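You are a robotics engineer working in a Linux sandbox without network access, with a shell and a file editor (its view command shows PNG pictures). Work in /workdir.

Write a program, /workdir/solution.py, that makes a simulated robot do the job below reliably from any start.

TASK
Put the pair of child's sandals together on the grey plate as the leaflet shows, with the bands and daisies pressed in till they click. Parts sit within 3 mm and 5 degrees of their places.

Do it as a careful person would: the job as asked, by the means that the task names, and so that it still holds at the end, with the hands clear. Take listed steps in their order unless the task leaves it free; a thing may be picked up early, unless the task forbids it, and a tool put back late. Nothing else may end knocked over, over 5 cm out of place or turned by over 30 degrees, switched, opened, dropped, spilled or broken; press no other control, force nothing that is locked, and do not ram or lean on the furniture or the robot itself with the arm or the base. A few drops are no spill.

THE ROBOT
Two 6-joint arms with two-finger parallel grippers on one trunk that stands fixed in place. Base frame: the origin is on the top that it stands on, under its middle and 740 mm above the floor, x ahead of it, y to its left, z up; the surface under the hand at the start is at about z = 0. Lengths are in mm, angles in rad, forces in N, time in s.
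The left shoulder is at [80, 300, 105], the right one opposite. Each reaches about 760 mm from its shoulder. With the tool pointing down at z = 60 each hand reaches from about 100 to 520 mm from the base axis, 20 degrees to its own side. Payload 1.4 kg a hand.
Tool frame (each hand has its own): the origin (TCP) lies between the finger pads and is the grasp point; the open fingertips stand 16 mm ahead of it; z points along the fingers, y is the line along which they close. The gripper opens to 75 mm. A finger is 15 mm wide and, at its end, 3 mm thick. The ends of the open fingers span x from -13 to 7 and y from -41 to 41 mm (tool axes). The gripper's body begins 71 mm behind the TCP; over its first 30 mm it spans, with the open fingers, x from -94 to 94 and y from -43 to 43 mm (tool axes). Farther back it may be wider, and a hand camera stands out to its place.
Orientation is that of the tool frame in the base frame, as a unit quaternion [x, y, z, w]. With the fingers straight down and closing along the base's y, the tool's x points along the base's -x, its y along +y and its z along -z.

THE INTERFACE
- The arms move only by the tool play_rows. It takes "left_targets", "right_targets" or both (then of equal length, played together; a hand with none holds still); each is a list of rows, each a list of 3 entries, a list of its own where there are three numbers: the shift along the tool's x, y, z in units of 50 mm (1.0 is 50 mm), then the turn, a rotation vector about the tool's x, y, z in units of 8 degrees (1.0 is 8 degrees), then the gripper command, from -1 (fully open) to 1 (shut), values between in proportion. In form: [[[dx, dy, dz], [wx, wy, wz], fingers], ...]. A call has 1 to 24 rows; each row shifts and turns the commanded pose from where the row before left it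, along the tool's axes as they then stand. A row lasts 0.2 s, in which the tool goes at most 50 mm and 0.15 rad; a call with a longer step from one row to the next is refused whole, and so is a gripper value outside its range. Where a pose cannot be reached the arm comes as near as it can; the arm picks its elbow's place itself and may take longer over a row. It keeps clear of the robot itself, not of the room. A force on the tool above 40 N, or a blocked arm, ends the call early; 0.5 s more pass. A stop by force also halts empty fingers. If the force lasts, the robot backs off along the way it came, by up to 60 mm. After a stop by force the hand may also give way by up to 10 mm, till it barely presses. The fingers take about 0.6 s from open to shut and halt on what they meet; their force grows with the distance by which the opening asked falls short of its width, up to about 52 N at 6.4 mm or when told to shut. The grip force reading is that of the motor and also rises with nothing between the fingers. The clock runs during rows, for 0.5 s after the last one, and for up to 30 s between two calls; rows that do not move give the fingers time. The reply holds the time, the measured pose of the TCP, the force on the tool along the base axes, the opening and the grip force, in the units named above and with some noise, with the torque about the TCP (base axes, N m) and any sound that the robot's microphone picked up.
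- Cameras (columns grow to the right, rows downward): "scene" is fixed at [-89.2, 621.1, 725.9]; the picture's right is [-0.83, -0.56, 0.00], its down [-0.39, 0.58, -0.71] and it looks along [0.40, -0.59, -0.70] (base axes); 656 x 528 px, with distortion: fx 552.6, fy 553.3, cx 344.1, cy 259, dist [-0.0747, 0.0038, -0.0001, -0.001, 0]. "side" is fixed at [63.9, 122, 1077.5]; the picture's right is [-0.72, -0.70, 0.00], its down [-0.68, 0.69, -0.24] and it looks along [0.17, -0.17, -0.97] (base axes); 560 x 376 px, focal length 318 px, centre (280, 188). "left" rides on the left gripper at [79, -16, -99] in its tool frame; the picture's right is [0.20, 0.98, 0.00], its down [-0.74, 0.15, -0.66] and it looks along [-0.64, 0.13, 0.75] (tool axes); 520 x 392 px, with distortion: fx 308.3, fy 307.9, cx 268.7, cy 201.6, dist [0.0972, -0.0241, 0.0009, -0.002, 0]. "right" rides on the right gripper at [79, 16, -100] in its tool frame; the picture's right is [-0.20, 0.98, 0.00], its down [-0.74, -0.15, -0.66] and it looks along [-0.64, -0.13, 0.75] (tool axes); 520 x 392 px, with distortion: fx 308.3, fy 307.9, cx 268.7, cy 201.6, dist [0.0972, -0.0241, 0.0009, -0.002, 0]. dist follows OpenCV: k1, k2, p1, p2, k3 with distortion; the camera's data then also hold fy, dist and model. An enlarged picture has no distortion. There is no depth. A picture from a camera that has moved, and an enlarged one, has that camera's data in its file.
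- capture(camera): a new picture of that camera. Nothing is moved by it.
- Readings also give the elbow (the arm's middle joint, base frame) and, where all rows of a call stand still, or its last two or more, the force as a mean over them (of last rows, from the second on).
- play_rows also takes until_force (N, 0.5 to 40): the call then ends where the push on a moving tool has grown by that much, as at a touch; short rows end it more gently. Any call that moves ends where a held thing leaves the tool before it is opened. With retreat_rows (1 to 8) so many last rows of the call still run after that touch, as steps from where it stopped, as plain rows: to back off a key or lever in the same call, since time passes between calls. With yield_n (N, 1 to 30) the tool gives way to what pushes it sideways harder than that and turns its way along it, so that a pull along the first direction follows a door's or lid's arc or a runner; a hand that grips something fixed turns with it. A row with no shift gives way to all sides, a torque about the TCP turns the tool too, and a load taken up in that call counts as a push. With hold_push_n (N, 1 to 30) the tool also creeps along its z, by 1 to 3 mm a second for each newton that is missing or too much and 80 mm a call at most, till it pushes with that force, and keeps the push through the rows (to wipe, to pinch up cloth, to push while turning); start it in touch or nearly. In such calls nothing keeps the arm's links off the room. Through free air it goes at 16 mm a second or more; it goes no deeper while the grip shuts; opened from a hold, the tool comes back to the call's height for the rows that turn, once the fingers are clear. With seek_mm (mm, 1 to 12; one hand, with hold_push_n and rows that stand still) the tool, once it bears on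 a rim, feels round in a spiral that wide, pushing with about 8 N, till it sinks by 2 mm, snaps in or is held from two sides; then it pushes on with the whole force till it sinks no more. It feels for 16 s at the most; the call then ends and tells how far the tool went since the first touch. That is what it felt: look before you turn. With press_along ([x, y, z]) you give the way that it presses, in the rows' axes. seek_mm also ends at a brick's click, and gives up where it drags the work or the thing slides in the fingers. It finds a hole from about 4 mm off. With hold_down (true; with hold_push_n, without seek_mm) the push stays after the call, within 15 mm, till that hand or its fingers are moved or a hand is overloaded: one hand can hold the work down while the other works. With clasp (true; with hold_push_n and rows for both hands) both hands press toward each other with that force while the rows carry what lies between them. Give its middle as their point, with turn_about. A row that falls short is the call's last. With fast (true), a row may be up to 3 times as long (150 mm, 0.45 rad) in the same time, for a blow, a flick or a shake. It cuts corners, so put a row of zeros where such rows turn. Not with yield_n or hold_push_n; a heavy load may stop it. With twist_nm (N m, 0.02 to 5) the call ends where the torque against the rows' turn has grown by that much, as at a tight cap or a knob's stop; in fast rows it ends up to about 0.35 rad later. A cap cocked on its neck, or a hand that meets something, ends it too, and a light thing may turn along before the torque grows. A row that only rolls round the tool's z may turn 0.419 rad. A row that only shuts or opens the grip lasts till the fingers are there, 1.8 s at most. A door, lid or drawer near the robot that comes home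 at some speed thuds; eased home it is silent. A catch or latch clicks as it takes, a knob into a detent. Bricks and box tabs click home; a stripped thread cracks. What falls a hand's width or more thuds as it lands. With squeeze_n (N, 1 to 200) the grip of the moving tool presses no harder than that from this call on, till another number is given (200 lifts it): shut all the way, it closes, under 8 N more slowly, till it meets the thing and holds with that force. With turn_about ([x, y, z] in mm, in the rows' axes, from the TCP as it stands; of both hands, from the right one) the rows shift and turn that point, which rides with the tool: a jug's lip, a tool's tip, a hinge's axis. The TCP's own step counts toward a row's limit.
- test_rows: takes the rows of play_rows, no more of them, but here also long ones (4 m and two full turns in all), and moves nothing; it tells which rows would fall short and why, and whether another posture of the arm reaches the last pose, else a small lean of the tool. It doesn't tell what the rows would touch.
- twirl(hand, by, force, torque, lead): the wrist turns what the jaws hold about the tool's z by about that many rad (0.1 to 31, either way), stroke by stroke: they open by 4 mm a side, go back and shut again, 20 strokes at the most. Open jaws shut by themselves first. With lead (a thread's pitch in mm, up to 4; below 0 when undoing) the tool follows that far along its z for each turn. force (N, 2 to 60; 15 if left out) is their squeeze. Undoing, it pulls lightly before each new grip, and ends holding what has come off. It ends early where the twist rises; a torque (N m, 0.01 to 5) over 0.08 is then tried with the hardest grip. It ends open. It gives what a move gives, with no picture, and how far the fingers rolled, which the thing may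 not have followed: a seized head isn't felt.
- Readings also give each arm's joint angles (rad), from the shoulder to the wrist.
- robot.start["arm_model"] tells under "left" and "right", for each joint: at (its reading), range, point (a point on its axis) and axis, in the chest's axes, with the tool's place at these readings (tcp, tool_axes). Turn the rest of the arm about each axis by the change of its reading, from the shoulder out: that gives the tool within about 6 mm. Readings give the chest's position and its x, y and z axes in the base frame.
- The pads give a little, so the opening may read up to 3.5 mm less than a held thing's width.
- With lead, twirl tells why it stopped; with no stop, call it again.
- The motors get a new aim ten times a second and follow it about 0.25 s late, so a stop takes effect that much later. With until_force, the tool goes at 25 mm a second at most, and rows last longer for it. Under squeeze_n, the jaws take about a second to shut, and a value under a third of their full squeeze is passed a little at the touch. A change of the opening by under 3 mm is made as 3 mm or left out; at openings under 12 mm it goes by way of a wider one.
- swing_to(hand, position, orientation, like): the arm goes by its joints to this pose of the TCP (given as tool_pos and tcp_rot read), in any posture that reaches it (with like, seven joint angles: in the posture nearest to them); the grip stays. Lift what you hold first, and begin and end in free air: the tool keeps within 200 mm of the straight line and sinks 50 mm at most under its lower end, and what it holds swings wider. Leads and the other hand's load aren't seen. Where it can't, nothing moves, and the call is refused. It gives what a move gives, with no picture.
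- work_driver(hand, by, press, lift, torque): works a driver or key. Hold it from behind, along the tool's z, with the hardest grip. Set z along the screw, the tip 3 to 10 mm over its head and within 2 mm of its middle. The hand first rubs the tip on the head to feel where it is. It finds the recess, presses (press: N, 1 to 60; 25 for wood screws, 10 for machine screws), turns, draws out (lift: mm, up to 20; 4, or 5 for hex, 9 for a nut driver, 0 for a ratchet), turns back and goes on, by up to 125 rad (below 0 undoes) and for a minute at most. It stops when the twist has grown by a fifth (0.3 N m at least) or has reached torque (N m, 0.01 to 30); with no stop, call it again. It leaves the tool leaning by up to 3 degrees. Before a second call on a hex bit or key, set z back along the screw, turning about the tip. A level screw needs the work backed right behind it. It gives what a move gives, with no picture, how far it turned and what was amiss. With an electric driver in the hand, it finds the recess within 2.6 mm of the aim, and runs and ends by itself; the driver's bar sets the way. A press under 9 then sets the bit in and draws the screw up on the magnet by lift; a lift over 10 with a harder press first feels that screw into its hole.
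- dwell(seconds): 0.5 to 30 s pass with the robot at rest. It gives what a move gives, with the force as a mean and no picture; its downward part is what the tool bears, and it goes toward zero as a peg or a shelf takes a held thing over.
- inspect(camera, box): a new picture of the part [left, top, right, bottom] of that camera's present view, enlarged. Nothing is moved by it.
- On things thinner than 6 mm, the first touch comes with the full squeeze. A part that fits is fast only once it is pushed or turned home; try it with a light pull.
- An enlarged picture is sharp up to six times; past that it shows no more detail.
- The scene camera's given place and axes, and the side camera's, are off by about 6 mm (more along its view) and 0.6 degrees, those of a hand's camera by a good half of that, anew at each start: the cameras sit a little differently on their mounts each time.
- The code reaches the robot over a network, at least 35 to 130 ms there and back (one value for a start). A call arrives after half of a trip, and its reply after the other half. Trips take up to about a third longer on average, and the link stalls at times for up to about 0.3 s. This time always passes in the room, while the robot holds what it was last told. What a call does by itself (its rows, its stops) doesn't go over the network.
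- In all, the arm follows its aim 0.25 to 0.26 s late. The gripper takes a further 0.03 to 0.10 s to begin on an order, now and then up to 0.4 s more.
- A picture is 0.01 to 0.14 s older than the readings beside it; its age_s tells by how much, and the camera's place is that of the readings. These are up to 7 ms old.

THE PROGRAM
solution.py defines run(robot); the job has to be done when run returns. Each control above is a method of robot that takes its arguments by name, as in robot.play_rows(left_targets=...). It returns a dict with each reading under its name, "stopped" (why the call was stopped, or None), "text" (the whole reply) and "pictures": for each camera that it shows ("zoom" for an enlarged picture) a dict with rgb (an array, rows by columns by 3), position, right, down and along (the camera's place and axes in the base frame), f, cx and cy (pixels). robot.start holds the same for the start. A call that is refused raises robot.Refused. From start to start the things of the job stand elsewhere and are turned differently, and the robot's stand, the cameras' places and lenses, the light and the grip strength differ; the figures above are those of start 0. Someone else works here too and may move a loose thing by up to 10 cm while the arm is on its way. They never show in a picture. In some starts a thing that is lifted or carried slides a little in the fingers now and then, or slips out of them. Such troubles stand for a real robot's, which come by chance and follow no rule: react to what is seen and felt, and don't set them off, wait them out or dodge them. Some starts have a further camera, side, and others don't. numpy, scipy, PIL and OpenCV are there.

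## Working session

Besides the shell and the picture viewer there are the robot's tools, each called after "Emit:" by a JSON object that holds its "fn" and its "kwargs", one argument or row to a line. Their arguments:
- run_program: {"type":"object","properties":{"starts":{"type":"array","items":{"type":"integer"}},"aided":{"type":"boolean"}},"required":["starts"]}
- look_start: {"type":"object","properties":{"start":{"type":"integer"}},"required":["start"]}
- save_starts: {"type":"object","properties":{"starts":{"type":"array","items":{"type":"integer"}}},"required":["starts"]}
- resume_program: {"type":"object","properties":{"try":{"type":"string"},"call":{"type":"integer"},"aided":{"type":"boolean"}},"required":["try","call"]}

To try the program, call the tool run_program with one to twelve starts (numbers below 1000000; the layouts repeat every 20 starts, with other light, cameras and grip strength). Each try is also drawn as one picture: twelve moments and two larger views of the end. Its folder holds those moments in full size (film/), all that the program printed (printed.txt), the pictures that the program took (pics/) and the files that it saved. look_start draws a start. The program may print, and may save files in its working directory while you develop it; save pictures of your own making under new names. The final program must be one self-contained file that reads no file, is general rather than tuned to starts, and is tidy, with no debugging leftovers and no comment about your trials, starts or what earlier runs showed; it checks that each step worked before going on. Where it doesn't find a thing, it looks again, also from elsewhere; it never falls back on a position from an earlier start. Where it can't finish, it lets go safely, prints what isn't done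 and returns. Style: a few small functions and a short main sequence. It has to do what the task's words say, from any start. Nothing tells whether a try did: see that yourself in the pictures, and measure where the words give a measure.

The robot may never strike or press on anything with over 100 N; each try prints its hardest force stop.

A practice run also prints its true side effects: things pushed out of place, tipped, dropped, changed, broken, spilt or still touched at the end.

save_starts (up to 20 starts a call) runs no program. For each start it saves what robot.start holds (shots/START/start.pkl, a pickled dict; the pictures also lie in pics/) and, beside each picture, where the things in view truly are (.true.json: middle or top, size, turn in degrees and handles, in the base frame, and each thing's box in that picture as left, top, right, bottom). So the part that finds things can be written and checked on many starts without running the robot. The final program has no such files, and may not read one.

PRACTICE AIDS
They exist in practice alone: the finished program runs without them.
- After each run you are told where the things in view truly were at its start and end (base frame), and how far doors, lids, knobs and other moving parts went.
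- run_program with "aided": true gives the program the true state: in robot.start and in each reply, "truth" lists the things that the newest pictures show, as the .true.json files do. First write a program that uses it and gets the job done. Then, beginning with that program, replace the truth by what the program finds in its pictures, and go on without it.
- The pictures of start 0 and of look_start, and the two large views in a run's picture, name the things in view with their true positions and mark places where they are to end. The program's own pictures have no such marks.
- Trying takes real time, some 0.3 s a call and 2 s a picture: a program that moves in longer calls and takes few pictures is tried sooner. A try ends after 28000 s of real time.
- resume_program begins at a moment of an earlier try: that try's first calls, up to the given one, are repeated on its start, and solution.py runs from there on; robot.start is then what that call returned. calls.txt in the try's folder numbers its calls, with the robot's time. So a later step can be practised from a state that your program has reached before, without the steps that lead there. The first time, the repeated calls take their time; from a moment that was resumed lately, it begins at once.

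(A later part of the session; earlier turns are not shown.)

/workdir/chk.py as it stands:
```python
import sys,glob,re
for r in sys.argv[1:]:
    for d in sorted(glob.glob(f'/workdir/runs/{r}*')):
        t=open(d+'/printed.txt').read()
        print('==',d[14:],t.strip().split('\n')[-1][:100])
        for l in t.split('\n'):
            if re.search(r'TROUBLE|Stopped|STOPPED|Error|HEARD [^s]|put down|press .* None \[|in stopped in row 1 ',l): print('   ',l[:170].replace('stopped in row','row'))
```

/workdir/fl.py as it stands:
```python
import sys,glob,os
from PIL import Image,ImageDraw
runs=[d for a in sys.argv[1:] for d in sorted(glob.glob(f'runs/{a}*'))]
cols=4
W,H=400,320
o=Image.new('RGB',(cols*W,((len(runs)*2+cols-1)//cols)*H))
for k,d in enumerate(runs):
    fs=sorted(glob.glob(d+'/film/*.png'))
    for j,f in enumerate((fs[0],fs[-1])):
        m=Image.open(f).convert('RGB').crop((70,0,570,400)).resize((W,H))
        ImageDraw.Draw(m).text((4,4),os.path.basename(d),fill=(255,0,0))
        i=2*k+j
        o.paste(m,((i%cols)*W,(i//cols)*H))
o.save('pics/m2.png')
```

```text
truly, at the end (base frame, mm): sandal assembly plate middle [280.0, 75.0, 8.0], turned -90.0 degrees; left sandal tread middle [279.0, 125.0, 21.0], turned 1.0 degrees; left cork platform middle [280.0, 125.0, 21.0], turned 1.0 degrees; left footbed middle [280.0, 125.0, 31.0], turned 1.0 degrees; right sandal tread middle [280.0, 26.0, 21.0], turned 0.0 degrees; right cork platform middle [280.0, 26.0, 21.0], turned -1.0 degrees; right footbed middle [279.0, 26.0, 31.0], turned -1.0 degrees; instep band middle [273.0, 129.0, 51.0], turned -179.0 degrees; middle band middle [313.0, 126.0, 43.0], turned -178.0 degrees; left toe band middle [352.0, 125.0, 42.0], turned 2.0 degrees; daisy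 stud middle [352.0, 125.0, 64.0], turned -148.0 degrees; instep band middle [273.0, 22.0, 51.0], turned 179.0 degrees; middle band middle [313.0, 25.0, 43.0], turned -1.0 degrees; right toe band middle [352.0, 27.0, 42.0], turned -1.0 degrees; daisy stud middle [352.0, 27.0, 64.0], turned -91.0 degrees; left sandal parts board middle [315.0, 358.0, 11.0], turned -90.0 degrees
1.1  0.   0.   0.  -0.5]
[1101]  refine 189 plate 0.89/74 [0.0, 0.0, 0.0, 0.0, 0.0, 0.0] | footbed 0.85/60 [0.0, 0.0, 0.0, 0.0, 0.0, 0.0] | instep 0.91/218  | middle 0.94/145  | toe 0.79/50 
[1101] SANDAL right ['right', 'left'] [ 0.1  1.   0.   0.   0.  -0.6]
[1103]  refine 190 plate 0.92/76 [0.0, 0.0, 0.0, 0.0, 0.0, 0.0] | footbed 0.83/57 [0.0, 0.0, 0.0, 0.0, 0.0, 0.0] | instep 0.93/220  | middle 0.95/150  | toe 0.78/50 
[1103] SANDAL right ['right', 'left'] [ 0.2  0.9  0.   0.   0.  -0.6]
[1105]  refine 191 plate 0.88/73 [0.0, 0.0, 0.0, 0.0, 0.0, 0.0] | footbed 0.87/74 [0.0, 0.0, 0.0, 0.0, 0.0, 0.0] | instep 0.90/215  | middle 0.94/148  | toe 0.79/50 
[1105] SANDAL right ['right', 'left'] [ 0.3  0.9 -0.   0.   0.  -0.7]
[1112] way right 2
[1113]  refine 192 plate 0.89/56 [0.0, 0.0, 0.0, 0.0, 0.0, 0.0] | footbed 0.95/97 [0.0, 0.0, 0.0, 0.0, 0.0, 0.0] | instep 0.77/76  | middle 0.82/106  | toe 0.89/88 
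[1113] SANDAL right ['right'] [-0.9  1.7 -0.   0.   0.  -1.4]
Both sandals are put together.
.                                                                                                                                                                                                                                                                                                                                                                                                                                                                                                                                                                                                                                                                                                                                                                                                                                                                                                                                                                                                                                                                                                                                                                                                                                                                                                                                                                                                                                                                                                          
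clicks 8 troubles 1 errors 0 heard []

start 137: the program ran to its end; ended at 1176 s after 994 calls; force stops 0; side effects: none; picture: runs/064_start137/film.png
truly, at the start (base frame, mm): sandal assembly plate middle [259.0, 124.0, 8.0], turned -82.0 degrees; left sandal tread middle [273.0, 307.0, 29.0], turned 0.0 degrees; left cork platform middle [273.0, 407.0, 23.0], turned 0.0 degrees; left footbed middle [273.0, 507.0, 19.0], turned 0.0 degrees; right sandal tread middle [246.0, -39.0, 29.0], turned 15.0 degrees; right cork platform middle [273.0, -157.0, 23.0], turned 0.0 degrees; right footbed middle [273.0, -257.0, 19.0], turned 0.0 degrees; instep band middle [536.0, 444.0, 17.0], turned -69.0 degrees; middle band middle [451.0, 303.0, 32.0], turned 0.0 degrees; left toe band middle [541.0, 425.0, 8.0], turned -69.0 degrees; daisy stud middle [400.0, 358.0, 21.0], turned -90.0 degrees; instep band middle [470.0, -336.0, 8.0], turned -62.0 degrees; middle band middle [451.0, -53.0, 32.0], turned 0.0 degrees; right toe band middle [440.0, -206.0, 16.0], turned -174.0 degrees; daisy stud middle [424.0, -144.0, 14.0], turned 53.0 degrees; duster middle [214.0, 655.0, 19.0], its own corners [[283.0, 700.0, 1.0], [262.0, 626.0, 18.0], [124.0, 604.0, 1.0], [127.0, 686.0, 11.0]], 24% lying open
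truly, at the end (base frame, mm): sandal assembly plate middle [259.0, 124.0, 8.0], turned -82.0 degrees; left sandal tread middle [251.0, 173.0, 21.0], turned 8.0 degrees; left cork platform middle [251.0, 173.0, 21.0], turned 8.0 degrees; left footbed middle [251.0, 173.0, 31.0], turned 8.0 degrees; right sandal tread middle [266.0, 75.0, 21.0], turned 7.0 degrees; right cork platform middle [265.0, 75.0, 21.0], turned 7.0 degrees; right footbed middle [265.0, 75.0, 31.0], turned 7.0 degrees; instep band middle [244.0, 176.0, 51.0], turned -172.0 degrees; middle band middle [284.0, 178.0, 43.0], turned -172.0 degrees; left toe band middle [323.0, 181.0, 42.0], turned 8.0 degrees; daisy stud middle [323.0, 181.0, 64.0], turned -141.0 degrees; instep band middle [260.0, 70.0, 51.0], turned -173.0 degrees; middle band middle [299.0, 79.0, 43.0], turned 7.0 degrees; right toe band middle [337.0, 86.0, 42.0], turned 7.0 degrees; daisy stud middle [337.0, 86.0, 64.0], turned 97.0 degrees; left sandal parts board middle [315.0, 408.0, 11.0], turned -90.0 degrees
 footbed 0.93/34 [-0.2, 0.3, 0.5, -0.2, 0.2, 0.1] | instep 0.50/0  | middle 0.97/89  | toe 0.93/38 
[979] over [ 0.68 -0.01  0.8   0.03 -0.01 -0.11] [-0.8, 0.3, 2.3]
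[980] HEARD snap
[980] press left [ 0.39 -0.29  1.  ] 0.0 20 stopped in row 13 snap [-0.31  1.07 -1.92 -0.77 -1.21 -0.07] [-3.3, 2.0, 2.0]
[983]  refine 162 daisy 0.94/117 [-0.6, -0.8, -0.7, -0.1, -0.0, -0.0] | footbed 0.86/33 [-0.5, -0.9, 0.2, -0.1, 0.1, -0.2] | instep 0.50/0  | middle 0.97/91  | toe 0.94/59 
[983]    miss [ 0.3  0.6 -0.  -0.1  0.5  0.1] 0.6
[987]  refine 163 plate 0.96/79 [0.0, 0.0, 0.0, 0.0, 0.0, 0.0] | footbed 0.83/101 [0.0, 0.0, 0.0, 0.0, 0.0, 0.0] | instep 0.59/82  | middle 0.83/118  | toe 0.88/117 
[987] SANDAL left ['left'] [-2.  -0.1  0.   0.  -0.   0.3]
[992]  refine 164 plate 0.96/66 [0.0, 0.0, 0.0, 0.0, 0.0, 0.0] | footbed 0.96/120 [0.0, 0.0, 0.0, 0.0, 0.0, 0.0] | instep 0.67/87  | middle 0.70/119  | toe 0.76/45 
[992] SANDAL right ['right'] [-0.5  0.7  0.  -0.   0.  -0.7]
Both sandals are put together.
.                                                                                                                                                                                                                                                                                                                                                                                                                                                                                                                                                                                                                                                                                                                                                                                                                                                                                                                                                                                                                                                                                                                                                                                                                                                                                                                                                                                                                                                                                                          
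clicks 8 troubles 0 errors 0 heard []

start 138: the program ran to its end; ended at 1150 s after 970 calls; force stops 0; side effects: none; picture: runs/064_start138/film.png
truly, at the start (base frame, mm): sandal assembly plate middle [280.0, -75.0, 8.0], turned -90.0 degrees; left sandal tread middle [273.0, 107.0, 29.0], turned 0.0 degrees; left cork platform middle [273.0, 207.0, 23.0], turned 0.0 degrees; left footbed middle [273.0, 307.0, 19.0], turned 0.0 degrees; right sandal tread middle [262.0, -255.0, 29.0], turned 2.0 degrees; right cork platform middle [267.0, -355.0, 23.0], turned 2.0 degrees; right footbed middle [271.0, -455.0, 19.0], turned 2.0 degrees; instep band middle [451.0, 318.0, 40.0], turned 0.0 degrees; middle band middle [437.0, 56.0, 16.0], turned 90.0 degrees; left toe band middle [457.0, -55.0, 8.0], turned -105.0 degrees; daisy stud middle [400.0, 158.0, 21.0], turned -90.0 degrees; instep band middle [459.0, -517.0, 13.0], turned -86.0 degrees; middle band middle [440.0, -243.0, 32.0], turned 2.0 degrees; right toe band middle [445.0, -353.0, 31.0], turned 2.0 degrees; daisy stud middle [391.0, -300.0, 21.0], turned -88.0 degrees; right sandal parts board middle [308.0, -354.0, 11.0], turned -88.0 degrees
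truly, at the end (base frame, mm): sandal assembly plate middle [280.0, -75.0, 8.0], turned -90.0 degrees; left sandal tread middle [281.0, -26.0, 21.0], turned 0.0 degrees; left cork platform middle [281.0, -26.0, 21.0], turned 0.0 degrees; left footbed middle [281.0, -26.0, 31.0], turned 0.0 degrees; right sandal tread middle [279.0, -125.0, 21.0], turned 0.0 degrees; right cork platform middle [279.0, -125.0, 21.0], turned -1.0 degrees; right footbed middle [279.0, -125.0, 31.0], turned -1.0 degrees; instep band middle [275.0, -22.0, 51.0], turned -180.0 degrees; middle band middle [315.0, -25.0, 43.0], turned 180.0 degrees; left toe band middle [353.0, -28.0, 42.0], turned 0.0 degrees; daisy stud middle [353.0, -28.0, 64.0], turned -90.0 degrees; instep band middle [273.0, -129.0, 51.0], turned 179.0 degrees; middle band middle [313.0, -126.0, 43.0], turned 179.0 degrees; right toe band middle [352.0, -124.0, 42.0], turned 0.0 degrees; daisy stud middle [352.0, -124.0, 64.0], turned -91.0 degrees; duster middle [214.0, 455.0, 19.0], its own corners [[283.0, 500.0, 1.0], [262.0, 426.0, 18.0], [124.0, 404.0, 1.0], [127.0, 486.0, 11.0]], 24% lying open
| footbed 0.93/37 [-0.0, -0.5, -0.0, 0.1, 0.1, -0.1] | instep 0.50/0  | middle 0.93/81  | toe 0.93/35 
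[953] over [ 1.37  0.72 -0.82 -0.06  0.2   0.1 ] [-1.5, -1.1, 0.6]
[954] HEARD snap
[954] press right [0.35 0.27 1.  ] 0.0 20 stopped in row 12 snap [ 0.11  0.4  -2.23  0.6  -0.86 -0.07] [-4.2, -2.1, 2.3]
[957]  refine 159 daisy 0.95/123 [-0.5, 0.1, -1.2, -0.1, -0.0, -0.1] | footbed 0.89/36 [-0.6, 0.0, -0.1, 0.1, 0.1, 0.2] | instep 0.50/0  | middle 0.91/81  | toe 0.93/36 
[957]    miss [-0.2  0.1 -0.1  0.3 -0.5  0.1] 0.2
[962]  refine 160 plate 0.86/72 [0.0, 0.0, 0.0, 0.0, 0.0, 0.0] | footbed 0.93/36 [0.0, 0.0, 0.0, 0.0, 0.0, 0.0] | instep 0.81/144  | middle 0.93/108  | toe 0.94/80 
[962] SANDAL left ['left'] [ 0.3  0.   0.  -0.  -0.   0.4]
[968]  refine 161 plate 0.95/75 [0.0, 0.0, 0.0, 0.0, 0.0, 0.0] | footbed 0.97/104 [0.0, 0.0, 0.0, 0.0, 0.0, 0.0] | instep 0.81/113  | middle 0.88/134  | toe 0.89/82 
[968] SANDAL right ['right'] [-1.9 -0.2  0.   0.  -0.  -0.7]
Both sandals are put together.
.                                                                                                                                                                                                                                                                                                                                                                                                                                                                                                                                                                                                                                                                                                                                                                                                                                                                                                                                                                                                                                                                                                                                                                                                                                                                                                                                                                                                                                                                                                          
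clicks 8 troubles 0 errors 0 heard []

start 139: the program ran to its end; ended at 1219 s after 1003 calls; force stops 0; side effects: none; picture: runs/064_start139/film.png
truly, at the start (base frame, mm): sandal assembly plate middle [271.0, 135.0, 8.0], turned -92.0 degrees; left sandal tread middle [273.0, 307.0, 29.0], turned 0.0 degrees; left cork platform middle [273.0, 407.0, 23.0], turned 0.0 degrees; left footbed middle [273.0, 507.0, 19.0], turned 0.0 degrees; right sandal tread middle [273.0, -57.0, 29.0], turned 0.0 degrees; right cork platform middle [273.0, -157.0, 23.0], turned 0.0 degrees; right footbed middle [273.0, -257.0, 19.0], turned 0.0 degrees; instep band middle [446.0, 548.0, 20.0], turned -98.0 degrees; middle band middle [451.0, 303.0, 32.0], turned 0.0 degrees; left toe band middle [499.0, 433.0, 8.0], turned 71.0 degrees; daisy stud middle [400.0, 358.0, 21.0], turned -90.0 degrees; instep band middle [484.0, -336.0, 8.0], turned -64.0 degrees; middle band middle [451.0, -53.0, 32.0], turned 0.0 degrees; right toe band middle [451.0, -163.0, 31.0], turned 0.0 degrees; daisy stud middle [409.0, -52.0, 15.0], turned -123.0 degrees; left sandal parts board middle [315.0, 408.0, 11.0], turned -90.0 degrees
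truly, at the end (base frame, mm): sandal assembly plate middle [271.0, 135.0, 8.0], turned -92.0 degrees; left sandal tread middle [273.0, 185.0, 21.0], turned -2.0 degrees; left cork platform middle [273.0, 184.0, 21.0], turned -2.0 degrees; left footbed middle [273.0, 185.0, 31.0], turned -2.0 degrees; right sandal tread middle [269.0, 86.0, 21.0], turned -2.0 degrees; right cork platform middle [269.0, 86.0, 21.0], turned -2.0 degrees; right footbed middle [269.0, 85.0, 31.0], turned -2.0 degrees; instep band middle [267.0, 188.0, 51.0], turned -2.0 degrees; middle band middle [307.0, 184.0, 43.0], turned -2.0 degrees; left toe band middle [346.0, 180.0, 42.0], turned 178.0 degrees; daisy stud middle [346.0, 180.0, 64.0], turned 89.0 degrees; instep band middle [263.0, 82.0, 51.0], turned 178.0 degrees; middle band middle [303.0, 84.0, 43.0], turned -2.0 degrees; right toe band middle [342.0, 85.0, 42.0], turned -2.0 degrees; daisy stud middle [342.0, 85.0, 64.0], turned -92.0 degrees; left sandal parts board middle [315.0, 408.0, 11.0], turned -90.0 degrees
[0.2, -0.1, 0.2, -0.1, 0.0, 0.1] | instep 0.50/0  | middle 0.96/90  | toe 0.94/43 
[987] over [-0.38  0.16 -1.09  0.27  0.22 -0.02] [-0.6, -0.1, 0.8]
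[988] HEARD snap
[988] press left [ 0.31 -0.2   1.  ] 0.0 20 stopped in row 13 snap [-0.79  0.77 -2.27 -0.79 -1.15 -0.15] [-4.2, 2.5, 0.9]
[991]  refine 160 daisy 0.90/110 [-0.2, 0.2, -0.8, -0.1, -0.0, -0.3] | footbed 0.93/36 [0.1, -0.2, 0.0, -0.1, 0.1, -0.0] | instep 0.50/0  | middle 0.96/92  | toe 0.95/52 
[991]    miss [ 0.1 -0.1  0.1  0.4  0.2  0.2] 0.1
[995] way left 2
[996]  refine 161 plate 0.92/53 [0.0, 0.0, 0.0, 0.0, 0.0, 0.0] | footbed 0.96/84 [0.0, 0.0, 0.0, 0.0, 0.0, 0.0] | instep 0.76/103  | middle 0.96/130  | toe 0.94/90 
[996] SANDAL left ['left'] [ 0.1 -0.1  0.   0.  -0.   0.2]
[1001]  refine 162 plate 0.67/45 [0.0, 0.0, 0.0, 0.0, 0.0, 0.0] | footbed 0.96/83 [0.0, 0.0, 0.0, 0.0, 0.0, 0.0] | instep 0.81/116  | middle 0.86/118  | toe 0.88/72 
[1001] SANDAL right ['right'] [-0.1  0.2 -0.  -0.  -0.  -0.2]
Both sandals are put together.
.                                                                                                                                                                                                                                                                                                                                                                                                                                                                                                                                                                                                                                                                                                                                                                                                                                                                                                                                                                                                                                                                                                                                                                                                                                                                                                                                                                                                                                                                                                          
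clicks 8 troubles 2 errors 0 heard []

start 140: the program ran to its end; ended at 1170 s after 989 calls; force stops 0; side effects: none; picture: runs/064_start140/film.png
truly, at the start (base frame, mm): sandal assembly plate middle [310.0, -40.0, 8.0], turned -90.0 degrees; left sandal tread middle [277.0, 95.0, 25.0], turned 23.0 degrees; left cork platform middle [301.0, 240.0, 23.0], turned 5.0 degrees; left footbed middle [293.0, 340.0, 19.0], turned 5.0 degrees; right sandal tread middle [285.0, -170.0, 29.0], turned 142.0 degrees; right cork platform middle [303.0, -322.0, 23.0], turned 0.0 degrees; right footbed middle [303.0, -422.0, 19.0], turned 0.0 degrees; instep band middle [553.0, 379.0, 8.0], turned -93.0 degrees; middle band middle [487.0, 151.0, 32.0], turned 5.0 degrees; left toe band middle [585.0, 272.0, 8.0], turned 119.0 degrees; daisy stud middle [434.0, 274.0, 15.0], turned -36.0 degrees; instep band middle [485.0, -379.0, 19.0], turned -74.0 degrees; middle band middle [481.0, -218.0, 32.0], turned 0.0 degrees; right toe band middle [563.0, -312.0, 8.0], turned 92.0 degrees; daisy stud middle [439.0, -245.0, 15.0], turned -131.0 degrees; right sandal parts board middle [345.0, -323.0, 11.0], turned -90.0 degrees
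truly, at the end (base frame, mm): sandal assembly plate middle [310.0, -40.0, 8.0], turned -90.0 degrees; left sandal tread middle [309.0, 10.0, 21.0], turned 0.0 degrees; left cork platform middle [309.0, 10.0, 21.0], turned 0.0 degrees; left footbed middle [309.0, 10.0, 31.0], turned 1.0 degrees; right sandal tread middle [309.0, -90.0, 21.0], turned 0.0 degrees; right cork platform middle [308.0, -91.0, 21.0], turned 0.0 degrees; right footbed middle [308.0, -90.0, 31.0], turned 0.0 degrees; instep band middle [303.0, 14.0, 51.0], turned -180.0 degrees; middle band middle [343.0, 11.0, 43.0], turned 1.0 degrees; left toe band middle [382.0, 9.0, 42.0], turned -179.0 degrees; daisy stud middle [382.0, 9.0, 64.0], turned -29.0 degrees; instep band middle [302.0, -94.0, 51.0], turned 180.0 degrees; middle band middle [342.0, -91.0, 43.0], turned 180.0 degrees; right toe band middle [381.0, -89.0, 42.0], turned -1.0 degrees; daisy stud middle [381.0, -89.0, 64.0], turned 153.0 degrees; duster middle [264.0, 505.0, 19.0], its own corners [[333.0, 550.0, 1.0], [312.0, 476.0, 18.0], [174.0, 454.0, 1.0], [177.0, 536.0, 11.0]], 24% lying open
| footbed 0.75/30 [0.2, -0.2, -0.1, -0.0, 0.1, -0.2] | instep 0.50/0  | middle 0.92/81  | toe 0.93/37 
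[970] over [-0.32  0.47  1.36  0.06 -0.2   0.36] [0.2, -0.9, 1.7]
[971] HEARD snap
[971] press right [0.3  0.21 1.  ] 0.0 20 stopped in row 14 snap [-1.23 -0.19 -2.84  0.51 -1.11  0.33] [-5.1, -2.7, 2.4]
[974]  refine 159 daisy 0.86/106 [-0.0, -1.4, -1.1, 0.0, -0.0, -0.5] | footbed 0.80/33 [0.3, -0.7, -0.3, -0.0, 0.0, -0.2] | instep 0.50/0  | middle 0.94/82  | toe 0.93/37 
[974]    miss [-0.5 -0.3  0.8  0.2 -0.9  3.5] 0.5
[980]  refine 160 plate 0.95/59 [0.0, 0.0, 0.0, 0.0, 0.0, 0.0] | footbed 0.81/84 [0.0, 0.0, 0.0, 0.0, 0.0, 0.0] | instep 0.88/126  | middle 0.73/102  | toe 0.86/86 
[980] SANDAL left ['left'] [-1.2  0.7 -0.   0.  -0.   0.8]
[987]  refine 161 plate 0.85/66 [0.0, 0.0, 0.0, 0.0, 0.0, 0.0] | footbed 0.95/95 [0.0, 0.0, 0.0, 0.0, 0.0, 0.0] | instep 0.73/100  | middle 0.92/139  | toe 0.80/81 
[987] SANDAL right ['right'] [-1.8 -0.1  0.  -0.  -0.  -0.3]
Both sandals are put together.
.                                                                                                                                                                                                                                                                                                                                                                                                                                                                                                                                                                                                                                                                                                                                                                                                                                                                                                                                                                                                                                                                                                                                                                                                                                                                                                                                                                                                                                                                                                          
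clicks 8 troubles 0 errors 0 heard []

start 141: the program ran to its end; ended at 1150 s after 963 calls; force stops 0; side effects: none; picture: runs/064_start141/film.png
truly, at the start (base frame, mm): sandal assembly plate middle [287.0, 30.0, 8.0], turned -86.0 degrees; left sandal tread middle [273.0, 207.0, 29.0], turned 0.0 degrees; left cork platform middle [273.0, 307.0, 23.0], turned 0.0 degrees; left footbed middle [273.0, 407.0, 19.0], turned 0.0 degrees; right sandal tread middle [273.0, -157.0, 29.0], turned 0.0 degrees; right cork platform middle [273.0, -257.0, 23.0], turned 0.0 degrees; right footbed middle [273.0, -357.0, 19.0], turned 0.0 degrees; instep band middle [457.0, 396.0, 19.0], turned -76.0 degrees; middle band middle [451.0, 203.0, 32.0], turned 0.0 degrees; left toe band middle [515.0, 290.0, 8.0], turned 169.0 degrees; daisy stud middle [423.0, 291.0, 15.0], turned 108.0 degrees; instep band middle [440.0, -454.0, 8.0], turned 74.0 degrees; middle band middle [451.0, -153.0, 32.0], turned 0.0 degrees; right toe band middle [451.0, -263.0, 31.0], turned 0.0 degrees; daisy stud middle [408.0, -157.0, 15.0], turned 69.0 degrees; left sandal parts board middle [315.0, 308.0, 11.0], turned -90.0 degrees
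truly, at the end (base frame, mm): sandal assembly plate middle [287.0, 30.0, 8.0], turned -86.0 degrees; left sandal tread middle [283.0, 81.0, 21.0], turned 5.0 degrees; left cork platform middle [283.0, 81.0, 21.0], turned 5.0 degrees; left footbed middle [283.0, 81.0, 31.0], turned 5.0 degrees; right sandal tread middle [290.0, -20.0, 21.0], turned 4.0 degrees; right cork platform middle [290.0, -20.0, 21.0], turned 4.0 degrees; right footbed middle [290.0, -20.0, 31.0], turned 4.0 degrees; instep band middle [276.0, 84.0, 51.0], turned 5.0 degrees; middle band middle [316.0, 84.0, 43.0], turned -175.0 degrees; left toe band middle [355.0, 85.0, 42.0], turned -175.0 degrees; daisy stud middle [355.0, 85.0, 64.0], turned 95.0 degrees; instep band middle [284.0, -24.0, 51.0], turned 4.0 degrees; middle band middle [324.0, -18.0, 43.0], turned 4.0 degrees; right toe band middle [362.0, -12.0, 42.0], turned 4.0 degrees; daisy stud middle [362.0, -12.0, 64.0], turned 94.0 degrees; left sandal parts board middle [315.0, 308.0, 11.0], turned -90.0 degrees
['right', 'left'] [-1.6 -1.2  0.   0.  -0.  -0.9]
[943]  refine 156 plate 0.90/92 [0.0, 0.0, 0.0, 0.0, 0.0, 0.0] | footbed 0.74/97 [0.0, 0.0, 0.0, 0.0, 0.0, 0.0] | instep 0.66/117  | middle 0.85/154  | toe 0.94/154 
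[943] SANDAL right ['right', 'left'] [-1.5 -1.2 -0.   0.  -0.  -0.9]
[947]  refine 157 plate 0.89/92 [0.0, 0.0, 0.0, 0.0, 0.0, 0.0] | footbed 0.74/97 [0.0, 0.0, 0.0, 0.0, 0.0, 0.0] | instep 0.68/127  | middle 0.83/151  | toe 0.89/144 
[947] SANDAL right ['right', 'left'] [-1.4 -1.1  0.   0.  -0.  -0.9]
[951]  refine 158 plate 0.93/97 [0.0, 0.0, 0.0, 0.0, 0.0, 0.0] | footbed 0.72/97 [0.0, 0.0, 0.0, 0.0, 0.0, 0.0] | instep 0.66/122  | middle 0.86/158  | toe 0.94/150 
[951] SANDAL right ['right', 'left'] [-1.2 -0.9  0.   0.  -0.  -0.7]
[961]  refine 159 plate 0.93/49 [0.0, 0.0, 0.0, 0.0, 0.0, 0.0] | footbed 0.94/59 [0.0, 0.0, 0.0, 0.0, 0.0, 0.0] | instep 0.78/85  | middle 0.92/82  | toe 0.93/61 
[961] SANDAL right ['right'] [-0.9 -0.3  0.   0.  -0.  -0.3]
Both sandals are put together.
.                                                                                                                                                                                                                                                                                                                                                                                                                                                                                                                                                                                                                                                                                                                                                                                                                                                                                                                                                                                                                                                                                                                                                                                                                                                                                                                                                                                                                                                                                                          
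clicks 8 troubles 1 errors 0 heard []

start 142: the program ran to its end; ended at 1143 s after 961 calls; force stops 0; side effects: none; picture: runs/064_start142/film.png
truly, at the start (base frame, mm): sandal assembly plate middle [252.0, 9.0, 8.0], turned -89.0 degrees; left sandal tread middle [255.0, 208.0, 29.0], turned -3.0 degrees; left cork platform middle [260.0, 308.0, 23.0], turned -3.0 degrees; left footbed middle [265.0, 408.0, 19.0], turned -3.0 degrees; right sandal tread middle [316.0, -103.0, 28.0], turned 7.0 degrees; right cork platform middle [273.0, -257.0, 23.0], turned 0.0 degrees; right footbed middle [273.0, -357.0, 19.0], turned 0.0 degrees; instep band middle [452.0, 440.0, 14.0], turned -135.0 degrees; middle band middle [494.0, 277.0, 8.0], turned -147.0 degrees; left toe band middle [438.0, 305.0, 31.0], turned -3.0 degrees; daisy stud middle [419.0, 392.0, 15.0], turned 42.0 degrees; instep band middle [503.0, -331.0, 9.0], turned -171.0 degrees; middle band middle [494.0, -439.0, 8.0], turned -53.0 degrees; right toe band middle [451.0, -263.0, 31.0], turned 0.0 degrees; daisy stud middle [409.0, -235.0, 15.0], turned 159.0 degrees; right sandal parts board middle [315.0, -258.0, 11.0], turned -90.0 degrees
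truly, at the end (base frame, mm): sandal assembly plate middle [252.0, 9.0, 8.0], turned -89.0 degrees; left sandal tread middle [252.0, 59.0, 21.0], turned 1.0 degrees; left cork platform middle [251.0, 59.0, 21.0], turned 1.0 degrees; left footbed middle [251.0, 59.0, 31.0], turned 1.0 degrees; right sandal tread middle [253.0, -41.0, 21.0], turned 0.0 degrees; right cork platform middle [253.0, -41.0, 21.0], turned 1.0 degrees; right footbed middle [253.0, -41.0, 31.0], turned 1.0 degrees; instep band middle [245.0, 63.0, 51.0], turned 1.0 degrees; middle band middle [285.0, 60.0, 43.0], turned -179.0 degrees; left toe band middle [324.0, 58.0, 42.0], turned -179.0 degrees; daisy stud middle [324.0, 58.0, 64.0], turned 90.0 degrees; instep band middle [246.0, -45.0, 51.0], turned 1.0 degrees; middle band middle [286.0, -41.0, 43.0], turned -179.0 degrees; right toe band middle [325.0, -38.0, 42.0], turned -179.0 degrees; daisy stud middle [325.0, -38.0, 64.0], turned -150.0 degrees; left sandal parts board middle [302.0, 308.0, 11.0], turned -93.0 degrees
 | footbed 0.76/29 [-0.3, -0.0, 0.1, 0.0, 0.1, -0.1] | instep 0.50/0  | middle 0.96/85  | toe 0.93/36 
[942] over [ 0.13 -0.18  0.35 -0.01 -0.19  0.06] [-2.5, -1.9, -0.8]
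[943] HEARD snap
[943] press right [0.28 0.26 1.  ] 0.0 20 stopped in row 15 snap [ 0.48 -1.59 -2.41  0.6  -0.93 -0.07] [-3.7, -3.1, 1.4]
[946]  refine 159 daisy 0.92/114 [0.7, -1.4, -1.0, -0.0, 0.3, -0.1] | footbed 0.80/33 [0.9, -0.7, -0.0, 0.0, 0.1, -0.2] | instep 0.50/0  | middle 0.97/84  | toe 0.93/36 
[946]    miss [-0.2 -0.  -0.2  0.3  0.7  0.5] 0.3
[951]  refine 160 plate 0.97/86 [0.0, 0.0, 0.0, 0.0, 0.0, 0.0] | footbed 0.72/86 [0.0, 0.0, 0.0, 0.0, 0.0, 0.0] | instep 0.82/111  | middle 0.92/132  | toe 0.86/110 
[951] SANDAL left ['left'] [-0.7  0.1  0.   0.   0.   0.2]
[958]  refine 161 plate 0.90/54 [0.0, 0.0, 0.0, 0.0, 0.0, 0.0] | footbed 0.94/89 [0.0, 0.0, 0.0, 0.0, 0.0, 0.0] | instep 0.77/73  | middle 0.85/107  | toe 0.91/93 
[958] SANDAL right ['right'] [-0.4 -0.1  0.  -0.   0.  -0.5]
Both sandals are put together.
.                                                                                                                                                                                                                                                                                                                                                                                                                                                                                                                                                                                                                                                                                                                                                                                                                                                                                                                                                                                                                                                                                                                                                                                                                                                                                                                                                                                                                                                                                                          
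clicks 8 troubles 0 errors 0 heard []

start 148: the program ran to its end; ended at 1164 s after 1010 calls; force stops 0; side effects: none; picture: runs/064_start148/film.png
truly, at the start (base frame, mm): sandal assembly plate middle [259.0, -20.0, 8.0], turned -90.0 degrees; left sandal tread middle [270.0, 160.0, 29.0], turned 0.0 degrees; left cork platform middle [271.0, 260.0, 23.0], turned 0.0 degrees; left footbed middle [272.0, 360.0, 19.0], turned 0.0 degrees; right sandal tread middle [273.0, -207.0, 29.0], turned 0.0 degrees; right cork platform middle [273.0, -307.0, 23.0], turned 0.0 degrees; right footbed middle [273.0, -407.0, 19.0], turned 0.0 degrees; instep band middle [513.0, 361.0, 8.0], turned -152.0 degrees; middle band middle [412.0, 20.0, 8.0], turned 3.0 degrees; left toe band middle [517.0, 260.0, 8.0], turned 15.0 degrees; daisy stud middle [410.0, 117.0, 15.0], turned 54.0 degrees; instep band middle [459.0, -439.0, 19.0], turned 105.0 degrees; middle band middle [451.0, -203.0, 32.0], turned 0.0 degrees; right toe band middle [451.0, -313.0, 31.0], turned 0.0 degrees; daisy stud middle [411.0, -170.0, 15.0], turned 117.0 degrees; right sandal parts board middle [315.0, -308.0, 11.0], turned -90.0 degrees
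truly, at the end (base frame, mm): sandal assembly plate middle [259.0, -20.0, 8.0], turned -90.0 degrees; left sandal tread middle [260.0, 29.0, 21.0], turned 0.0 degrees; left cork platform middle [260.0, 29.0, 21.0], turned 0.0 degrees; left footbed middle [260.0, 29.0, 31.0], turned 0.0 degrees; right sandal tread middle [259.0, -70.0, 21.0], turned 0.0 degrees; right cork platform middle [259.0, -70.0, 21.0], turned -1.0 degrees; right footbed middle [259.0, -70.0, 31.0], turned -1.0 degrees; instep band middle [254.0, 33.0, 51.0], turned 179.0 degrees; middle band middle [294.0, 29.0, 43.0], turned 180.0 degrees; left toe band middle [333.0, 26.0, 42.0], turned 0.0 degrees; daisy stud middle [333.0, 26.0, 64.0], turned 30.0 degrees; instep band middle [252.0, -74.0, 51.0], turned 179.0 degrees; middle band middle [292.0, -71.0, 43.0], turned -1.0 degrees; right toe band middle [331.0, -69.0, 42.0], turned -1.0 degrees; daisy stud middle [331.0, -69.0, 64.0], turned 149.0 degrees; duster middle [214.0, 505.0, 19.0], its own corners [[283.0, 550.0, 1.0], [262.0, 476.0, 18.0], [124.0, 454.0, 1.0], [127.0, 536.0, 11.0]], 24% lying open
DAL left ['left', 'right'] [-0.7  0.5 -0.  -0.  -0.   1.3]
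[988]  refine 165 plate 0.76/75 [0.0, 0.0, 0.0, 0.0, 0.0, 0.0] | footbed 0.84/77 [0.0, 0.0, 0.0, 0.0, 0.0, 0.0] | instep 0.74/178  | middle 0.95/184  | toe 0.82/61 
[988] SANDAL left ['left', 'right'] [-0.5  1.   0.  -0.   0.   0.6]
[992]  refine 166 plate 0.74/73 [0.0, 0.0, 0.0, 0.0, 0.0, 0.0] | footbed 0.85/78 [0.0, 0.0, 0.0, 0.0, 0.0, 0.0] | instep 0.69/165  | middle 0.97/188  | toe 0.90/67 
[992] SANDAL left ['left', 'right'] [-0.3  1.3  0.   0.   0.  -0. ]
[1002]  refine 167 plate 0.93/62 [0.0, 0.0, 0.0, 0.0, 0.0, 0.0] | footbed 0.90/93 [0.0, 0.0, 0.0, 0.0, 0.0, 0.0] | instep 0.85/131  | middle 0.91/125  | toe 0.90/90 
[1002] SANDAL left ['left'] [ 0.6 -0.4  0.   0.  -0.  -0.6]
[1008]  refine 168 plate 0.62/35 [0.0, 0.0, 0.0, 0.0, 0.0, 0.0] | footbed 0.94/44 [0.0, 0.0, 0.0, 0.0, 0.0, 0.0] | instep 0.85/114  | middle 0.96/147  | toe 0.88/35 
[1008] SANDAL right ['right'] [-1.8  0.2  0.   0.   0.  -0.9]
Both sandals are put together.
.                                                                                                                                                                                                                                                                                                                                                                                                                                                                                                                                                                                                                                                                                                                                                                                                                                                                                                                                                                                                                                                                                                                                                                                                                                                                                                                                                                                                                                                                                                        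  
clicks 8 troubles 0 errors 0 heard []

start 150: the program ran to its end; ended at 1449 s after 1113 calls; force stops 0; side effects: none; picture: runs/064_start150/film.png
truly, at the start (base frame, mm): sandal assembly plate middle [330.0, -75.0, 8.0], turned -90.0 degrees; left sandal tread middle [275.0, 54.0, 26.0], turned 42.0 degrees; left cork platform middle [323.0, 207.0, 23.0], turned 0.0 degrees; left footbed middle [323.0, 307.0, 19.0], turned 0.0 degrees; right sandal tread middle [269.0, -236.0, 26.0], turned -179.0 degrees; right cork platform middle [317.0, -365.0, 23.0], turned 3.0 degrees; right footbed middle [322.0, -465.0, 19.0], turned 3.0 degrees; instep band middle [478.0, 372.0, 13.0], turned -114.0 degrees; middle band middle [501.0, 103.0, 32.0], turned 0.0 degrees; left toe band middle [546.0, 220.0, 25.0], turned 86.0 degrees; daisy stud middle [462.0, 93.0, 15.0], turned -29.0 degrees; instep band middle [553.0, -469.0, 8.0], turned -166.0 degrees; middle band middle [490.0, -252.0, 32.0], turned 3.0 degrees; right toe band middle [495.0, -362.0, 31.0], turned 3.0 degrees; daisy stud middle [453.0, -300.0, 17.0], turned -92.0 degrees; right sandal parts board middle [359.0, -363.0, 11.0], turned -87.0 degrees
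truly, at the end (base frame, mm): sandal assembly plate middle [330.0, -75.0, 8.0], turned -90.0 degrees; left sandal tread middle [329.0, -25.0, 21.0], turned 0.0 degrees; left cork platform middle [329.0, -25.0, 21.0], turned 0.0 degrees; left footbed middle [329.0, -26.0, 31.0], turned 0.0 degrees; right sandal tread middle [330.0, -124.0, 21.0], turned 0.0 degrees; right cork platform middle [330.0, -124.0, 21.0], turned -1.0 degrees; right footbed middle [330.0, -124.0, 31.0], turned -1.0 degrees; instep band middle [323.0, -22.0, 51.0], turned 0.0 degrees; middle band middle [363.0, -25.0, 43.0], turned 0.0 degrees; left toe band middle [402.0, -28.0, 42.0], turned 0.0 degrees; daisy stud middle [402.0, -28.0, 64.0], turned -91.0 degrees; instep band middle [324.0, -128.0, 51.0], turned -1.0 degrees; middle band middle [364.0, -125.0, 43.0], turned -1.0 degrees; right toe band middle [403.0, -123.0, 42.0], turned 179.0 degrees; daisy stud middle [403.0, -123.0, 64.0], turned -157.0 degrees; duster middle [264.0, 455.0, 19.0], its own corners [[333.0, 500.0, 1.0], [312.0, 426.0, 18.0], [174.0, 404.0, 1.0], [177.0, 486.0, 11.0]], 24% lying open
d 0.74/32 [-0.1, -0.2, 0.1, -0.0, 0.1, -0.1] | instep 0.50/0  | middle 0.97/84  | toe 0.93/36 
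[1096] over [ 0.45  0.71  0.25 -0.07 -0.07  0.07] [-0.3, -0.5, 1.9]
[1097] HEARD snap
[1097] press right [0.31 0.23 1.  ] 0.0 20 stopped in row 15 snap [ 0.93  0.51 -0.69  0.77 -1.75  0.01] [-5.8, -1.8, 3.4]
[1100]  refine 177 daisy 0.89/114 [0.6, -1.0, -0.6, 0.1, -0.0, -0.1] | footbed 0.75/33 [0.5, -0.5, 0.4, -0.1, 0.1, -0.1] | instep 0.50/0  | middle 0.96/84  | toe 0.93/36 
[1100]    miss [ 0.1  0.1 -0.3  0.3 -0.7 -6.2] 0.2
[1105]  refine 178 plate 0.95/52 [0.0, 0.0, 0.0, 0.0, 0.0, 0.0] | footbed 0.92/68 [0.0, 0.0, 0.0, 0.0, 0.0, 0.0] | instep 0.70/118  | middle 0.87/85  | toe 0.92/54 
[1105] SANDAL left ['left'] [-0.5 -0.4  0.  -0.  -0.  -0. ]
[1111]  refine 179 plate 0.92/74 [0.0, 0.0, 0.0, 0.0, 0.0, 0.0] | footbed 0.95/101 [0.0, 0.0, 0.0, 0.0, 0.0, 0.0] | instep 0.80/108  | middle 0.94/141  | toe 0.88/80 
[1111] SANDAL right ['right'] [ 0.1  0.5  0.  -0.  -0.  -0.6]
Both sandals are put together.
.                                                                                                                                                                                                                                                                                                                                                                                                                                                                                                                                                                                                                                                                                                                                                                                                                                                                                                                                                                                                                                                                                                                                                                                                                                                                                                                                                                                                                                                                                                          
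clicks 8 troubles 3 errors 0 heard []

start 169: the program ran to its end; ended at 1390 s after 1073 calls; force stops 0; side effects: none; picture: runs/064_start169/film.png
truly, at the start (base frame, mm): sandal assembly plate middle [264.0, 24.0, 8.0], turned -96.0 degrees; left sandal tread middle [273.0, 207.0, 29.0], turned 0.0 degrees; left cork platform middle [273.0, 307.0, 23.0], turned 0.0 degrees; left footbed middle [273.0, 407.0, 19.0], turned 0.0 degrees; right sandal tread middle [179.0, -113.0, 21.0], turned -155.0 degrees; right cork platform middle [260.0, -272.0, 23.0], turned 3.0 degrees; right footbed middle [264.0, -372.0, 19.0], turned 3.0 degrees; instep band middle [513.0, 432.0, 8.0], turned -23.0 degrees; middle band middle [443.0, 257.0, 30.0], turned -95.0 degrees; left toe band middle [495.0, 335.0, 8.0], turned 78.0 degrees; daisy stud middle [429.0, 138.0, 12.0], turned 177.0 degrees; instep band middle [442.0, -375.0, 40.0], turned 3.0 degrees; middle band middle [433.0, -160.0, 32.0], turned 3.0 degrees; right toe band middle [438.0, -270.0, 31.0], turned 3.0 degrees; daisy stud middle [386.0, -180.0, 15.0], turned -80.0 degrees; left sandal parts board middle [315.0, 308.0, 11.0], turned -90.0 degrees
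truly, at the end (base frame, mm): sandal assembly plate middle [264.0, 24.0, 8.0], turned -96.0 degrees; left sandal tread middle [268.0, 74.0, 21.0], turned -5.0 degrees; left cork platform middle [268.0, 74.0, 21.0], turned -4.0 degrees; left footbed middle [268.0, 74.0, 31.0], turned -4.0 degrees; right sandal tread middle [258.0, -25.0, 21.0], turned -6.0 degrees; right cork platform middle [258.0, -24.0, 21.0], turned -6.0 degrees; right footbed middle [258.0, -25.0, 31.0], turned -6.0 degrees; instep band middle [262.0, 79.0, 51.0], turned 176.0 degrees; middle band middle [301.0, 72.0, 43.0], turned -4.0 degrees; left toe band middle [340.0, 67.0, 42.0], turned -4.0 degrees; daisy stud middle [340.0, 67.0, 64.0], turned -153.0 degrees; instep band middle [251.0, -27.0, 51.0], turned 173.0 degrees; middle band middle [291.0, -28.0, 43.0], turned -7.0 degrees; right toe band middle [330.0, -30.0, 42.0], turned -6.0 degrees; daisy stud middle [330.0, -30.0, 64.0], turned 143.0 degrees; left sandal parts board middle [315.0, 308.0, 11.0], turned -90.0 degrees
 0.50/0 
[1061] SANDAL left ['right'] [-1.7  1.   0.  -0.  -0.   2. ]
[1062]  refine 190 plate 0.70/4 [0.0, 0.0, 0.0, 0.0, 0.0, 0.0] | footbed 0.68/36 [0.0, 0.0, 0.0, 0.0, 0.0, 0.0] | instep 0.80/101  | middle 0.50/0  | toe 0.50/0 
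[1062] SANDAL left ['right'] [-1.7  0.9  0.  -0.  -0.   2. ]
[1063]  refine 191 plate 0.70/4 [0.0, 0.0, 0.0, 0.0, 0.0, 0.0] | footbed 0.68/36 [0.0, 0.0, 0.0, 0.0, 0.0, 0.0] | instep 0.79/99  | middle 0.50/0  | toe 0.50/0 
[1063] SANDAL left ['right'] [-1.7  0.9  0.  -0.  -0.   2. ]
[1064]  refine 192 plate 0.60/3 [0.0, 0.0, 0.0, 0.0, 0.0, 0.0] | footbed 0.68/36 [0.0, 0.0, 0.0, 0.0, 0.0, 0.0] | instep 0.78/97  | middle 0.50/0  | toe 0.50/0 
[1064] SANDAL left ['right'] [-1.7  0.9  0.  -0.  -0.   2. ]
[1070] way right 2
[1071]  refine 193 plate 0.93/60 [0.0, 0.0, 0.0, 0.0, 0.0, 0.0] | footbed 0.94/46 [0.0, 0.0, 0.0, 0.0, 0.0, 0.0] | instep 0.83/76  | middle 0.92/107  | toe 0.88/83 
[1071] SANDAL right ['right'] [-0.8  0.3  0.   0.  -0.  -0.8]
Not done: left final check
.                                                                                                                                                                                                                                                                                                                                                                                                                                                                                                                                                                                                                                                                                                                                                                                                                                                                                                                                                                                                                                                                                                                                                                                                                                                                                                                                                                                                                                                                                                          
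clicks 8 troubles 0 errors 0 heard []
```

```bash
cd /workdir && python chk.py 064 && python fl.py 064 && wc -l src/* && cat final.sh build.sh
```

```text
== 064_start133 clicks 8 troubles 1 errors 0 heard []
    [334] TROUBLE it is not where it should be None
    [344] put down [ 176. -108.    8.   -0.    0.  172.]
== 064_start134 clicks 8 troubles 2 errors 0 heard []
    [152] TROUBLE it is not where it should be None
    [458] TROUBLE the fingers missed it None
== 064_start136 clicks 8 troubles 1 errors 0 heard []
    [859] TROUBLE row 5 (left hand): the held thing left the tool; the commanded pose is now the measured one None
== 064_start137 clicks 8 troubles 0 errors 0 heard []
    [905] put down [ 410.  174.    5.  -32.  -12. -115.]
== 064_start138 clicks 8 troubles 0 errors 0 heard []
== 064_start139 clicks 8 troubles 2 errors 0 heard []
    [153] TROUBLE it is not where it should be None
    [495] TROUBLE it is not where it should be None
    [505] put down [ 268. -193.   20.  -44.  -32.  -76.]
    [625] in row 1  None
== 064_start140 clicks 8 troubles 0 errors 0 heard []
== 064_start141 clicks 8 troubles 1 errors 0 heard []
    [845] TROUBLE it is not where it should be None
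== 064_start142 clicks 8 troubles 0 errors 0 heard []
== 064_start148 clicks 8 troubles 0 errors 0 heard []
== 064_start150 clicks 8 troubles 3 errors 0 heard []
    [149] put down [157.  51.   0.   0.   0. -88.]
    [602] in row 1  None
    [758] TROUBLE it is not where it should be None
    [781] TROUBLE it is not where it should be None
    [791] put down [ 302. -278.   26.    1.   62.  -64.]
    [973] TROUBLE the fingers missed it None
== 064_start169 clicks 8 troubles 0 errors 0 heard []
    [887] put down [400. 310.  14. -32.  16.   9.]
   136 src/a_kin.py
   220 src/b_shapes.py
   389 src/c_vision.py
   189 src/d_find.py
   130 src/e_robot.py
   105 src/f_scene.py
    91 src/g_survey.py
   146 src/h_room.py
   239 src/i_plan.py
   180 src/j_hands.py
   346 src/k_job.py
    50 src/l_main.py
  2221 total
#!/bin/bash
cd /workdir; cat src/[a-z]_*.py | grep -v '#D$' > solution.py; python -c "import ast;ast.parse(open('solution.py').read())"; grep -n -i -E "dbg|debug" solution.py; wc solution.py
#!/bin/bash
# usage: build.sh [dev files...]
cd /workdir; cat src/[a-z]_*.py "$@" > solution.py; python -m pyflakes solution.py 2>/dev/null | head; python -c "import ast;ast.parse(open('solution.py').read())"
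```

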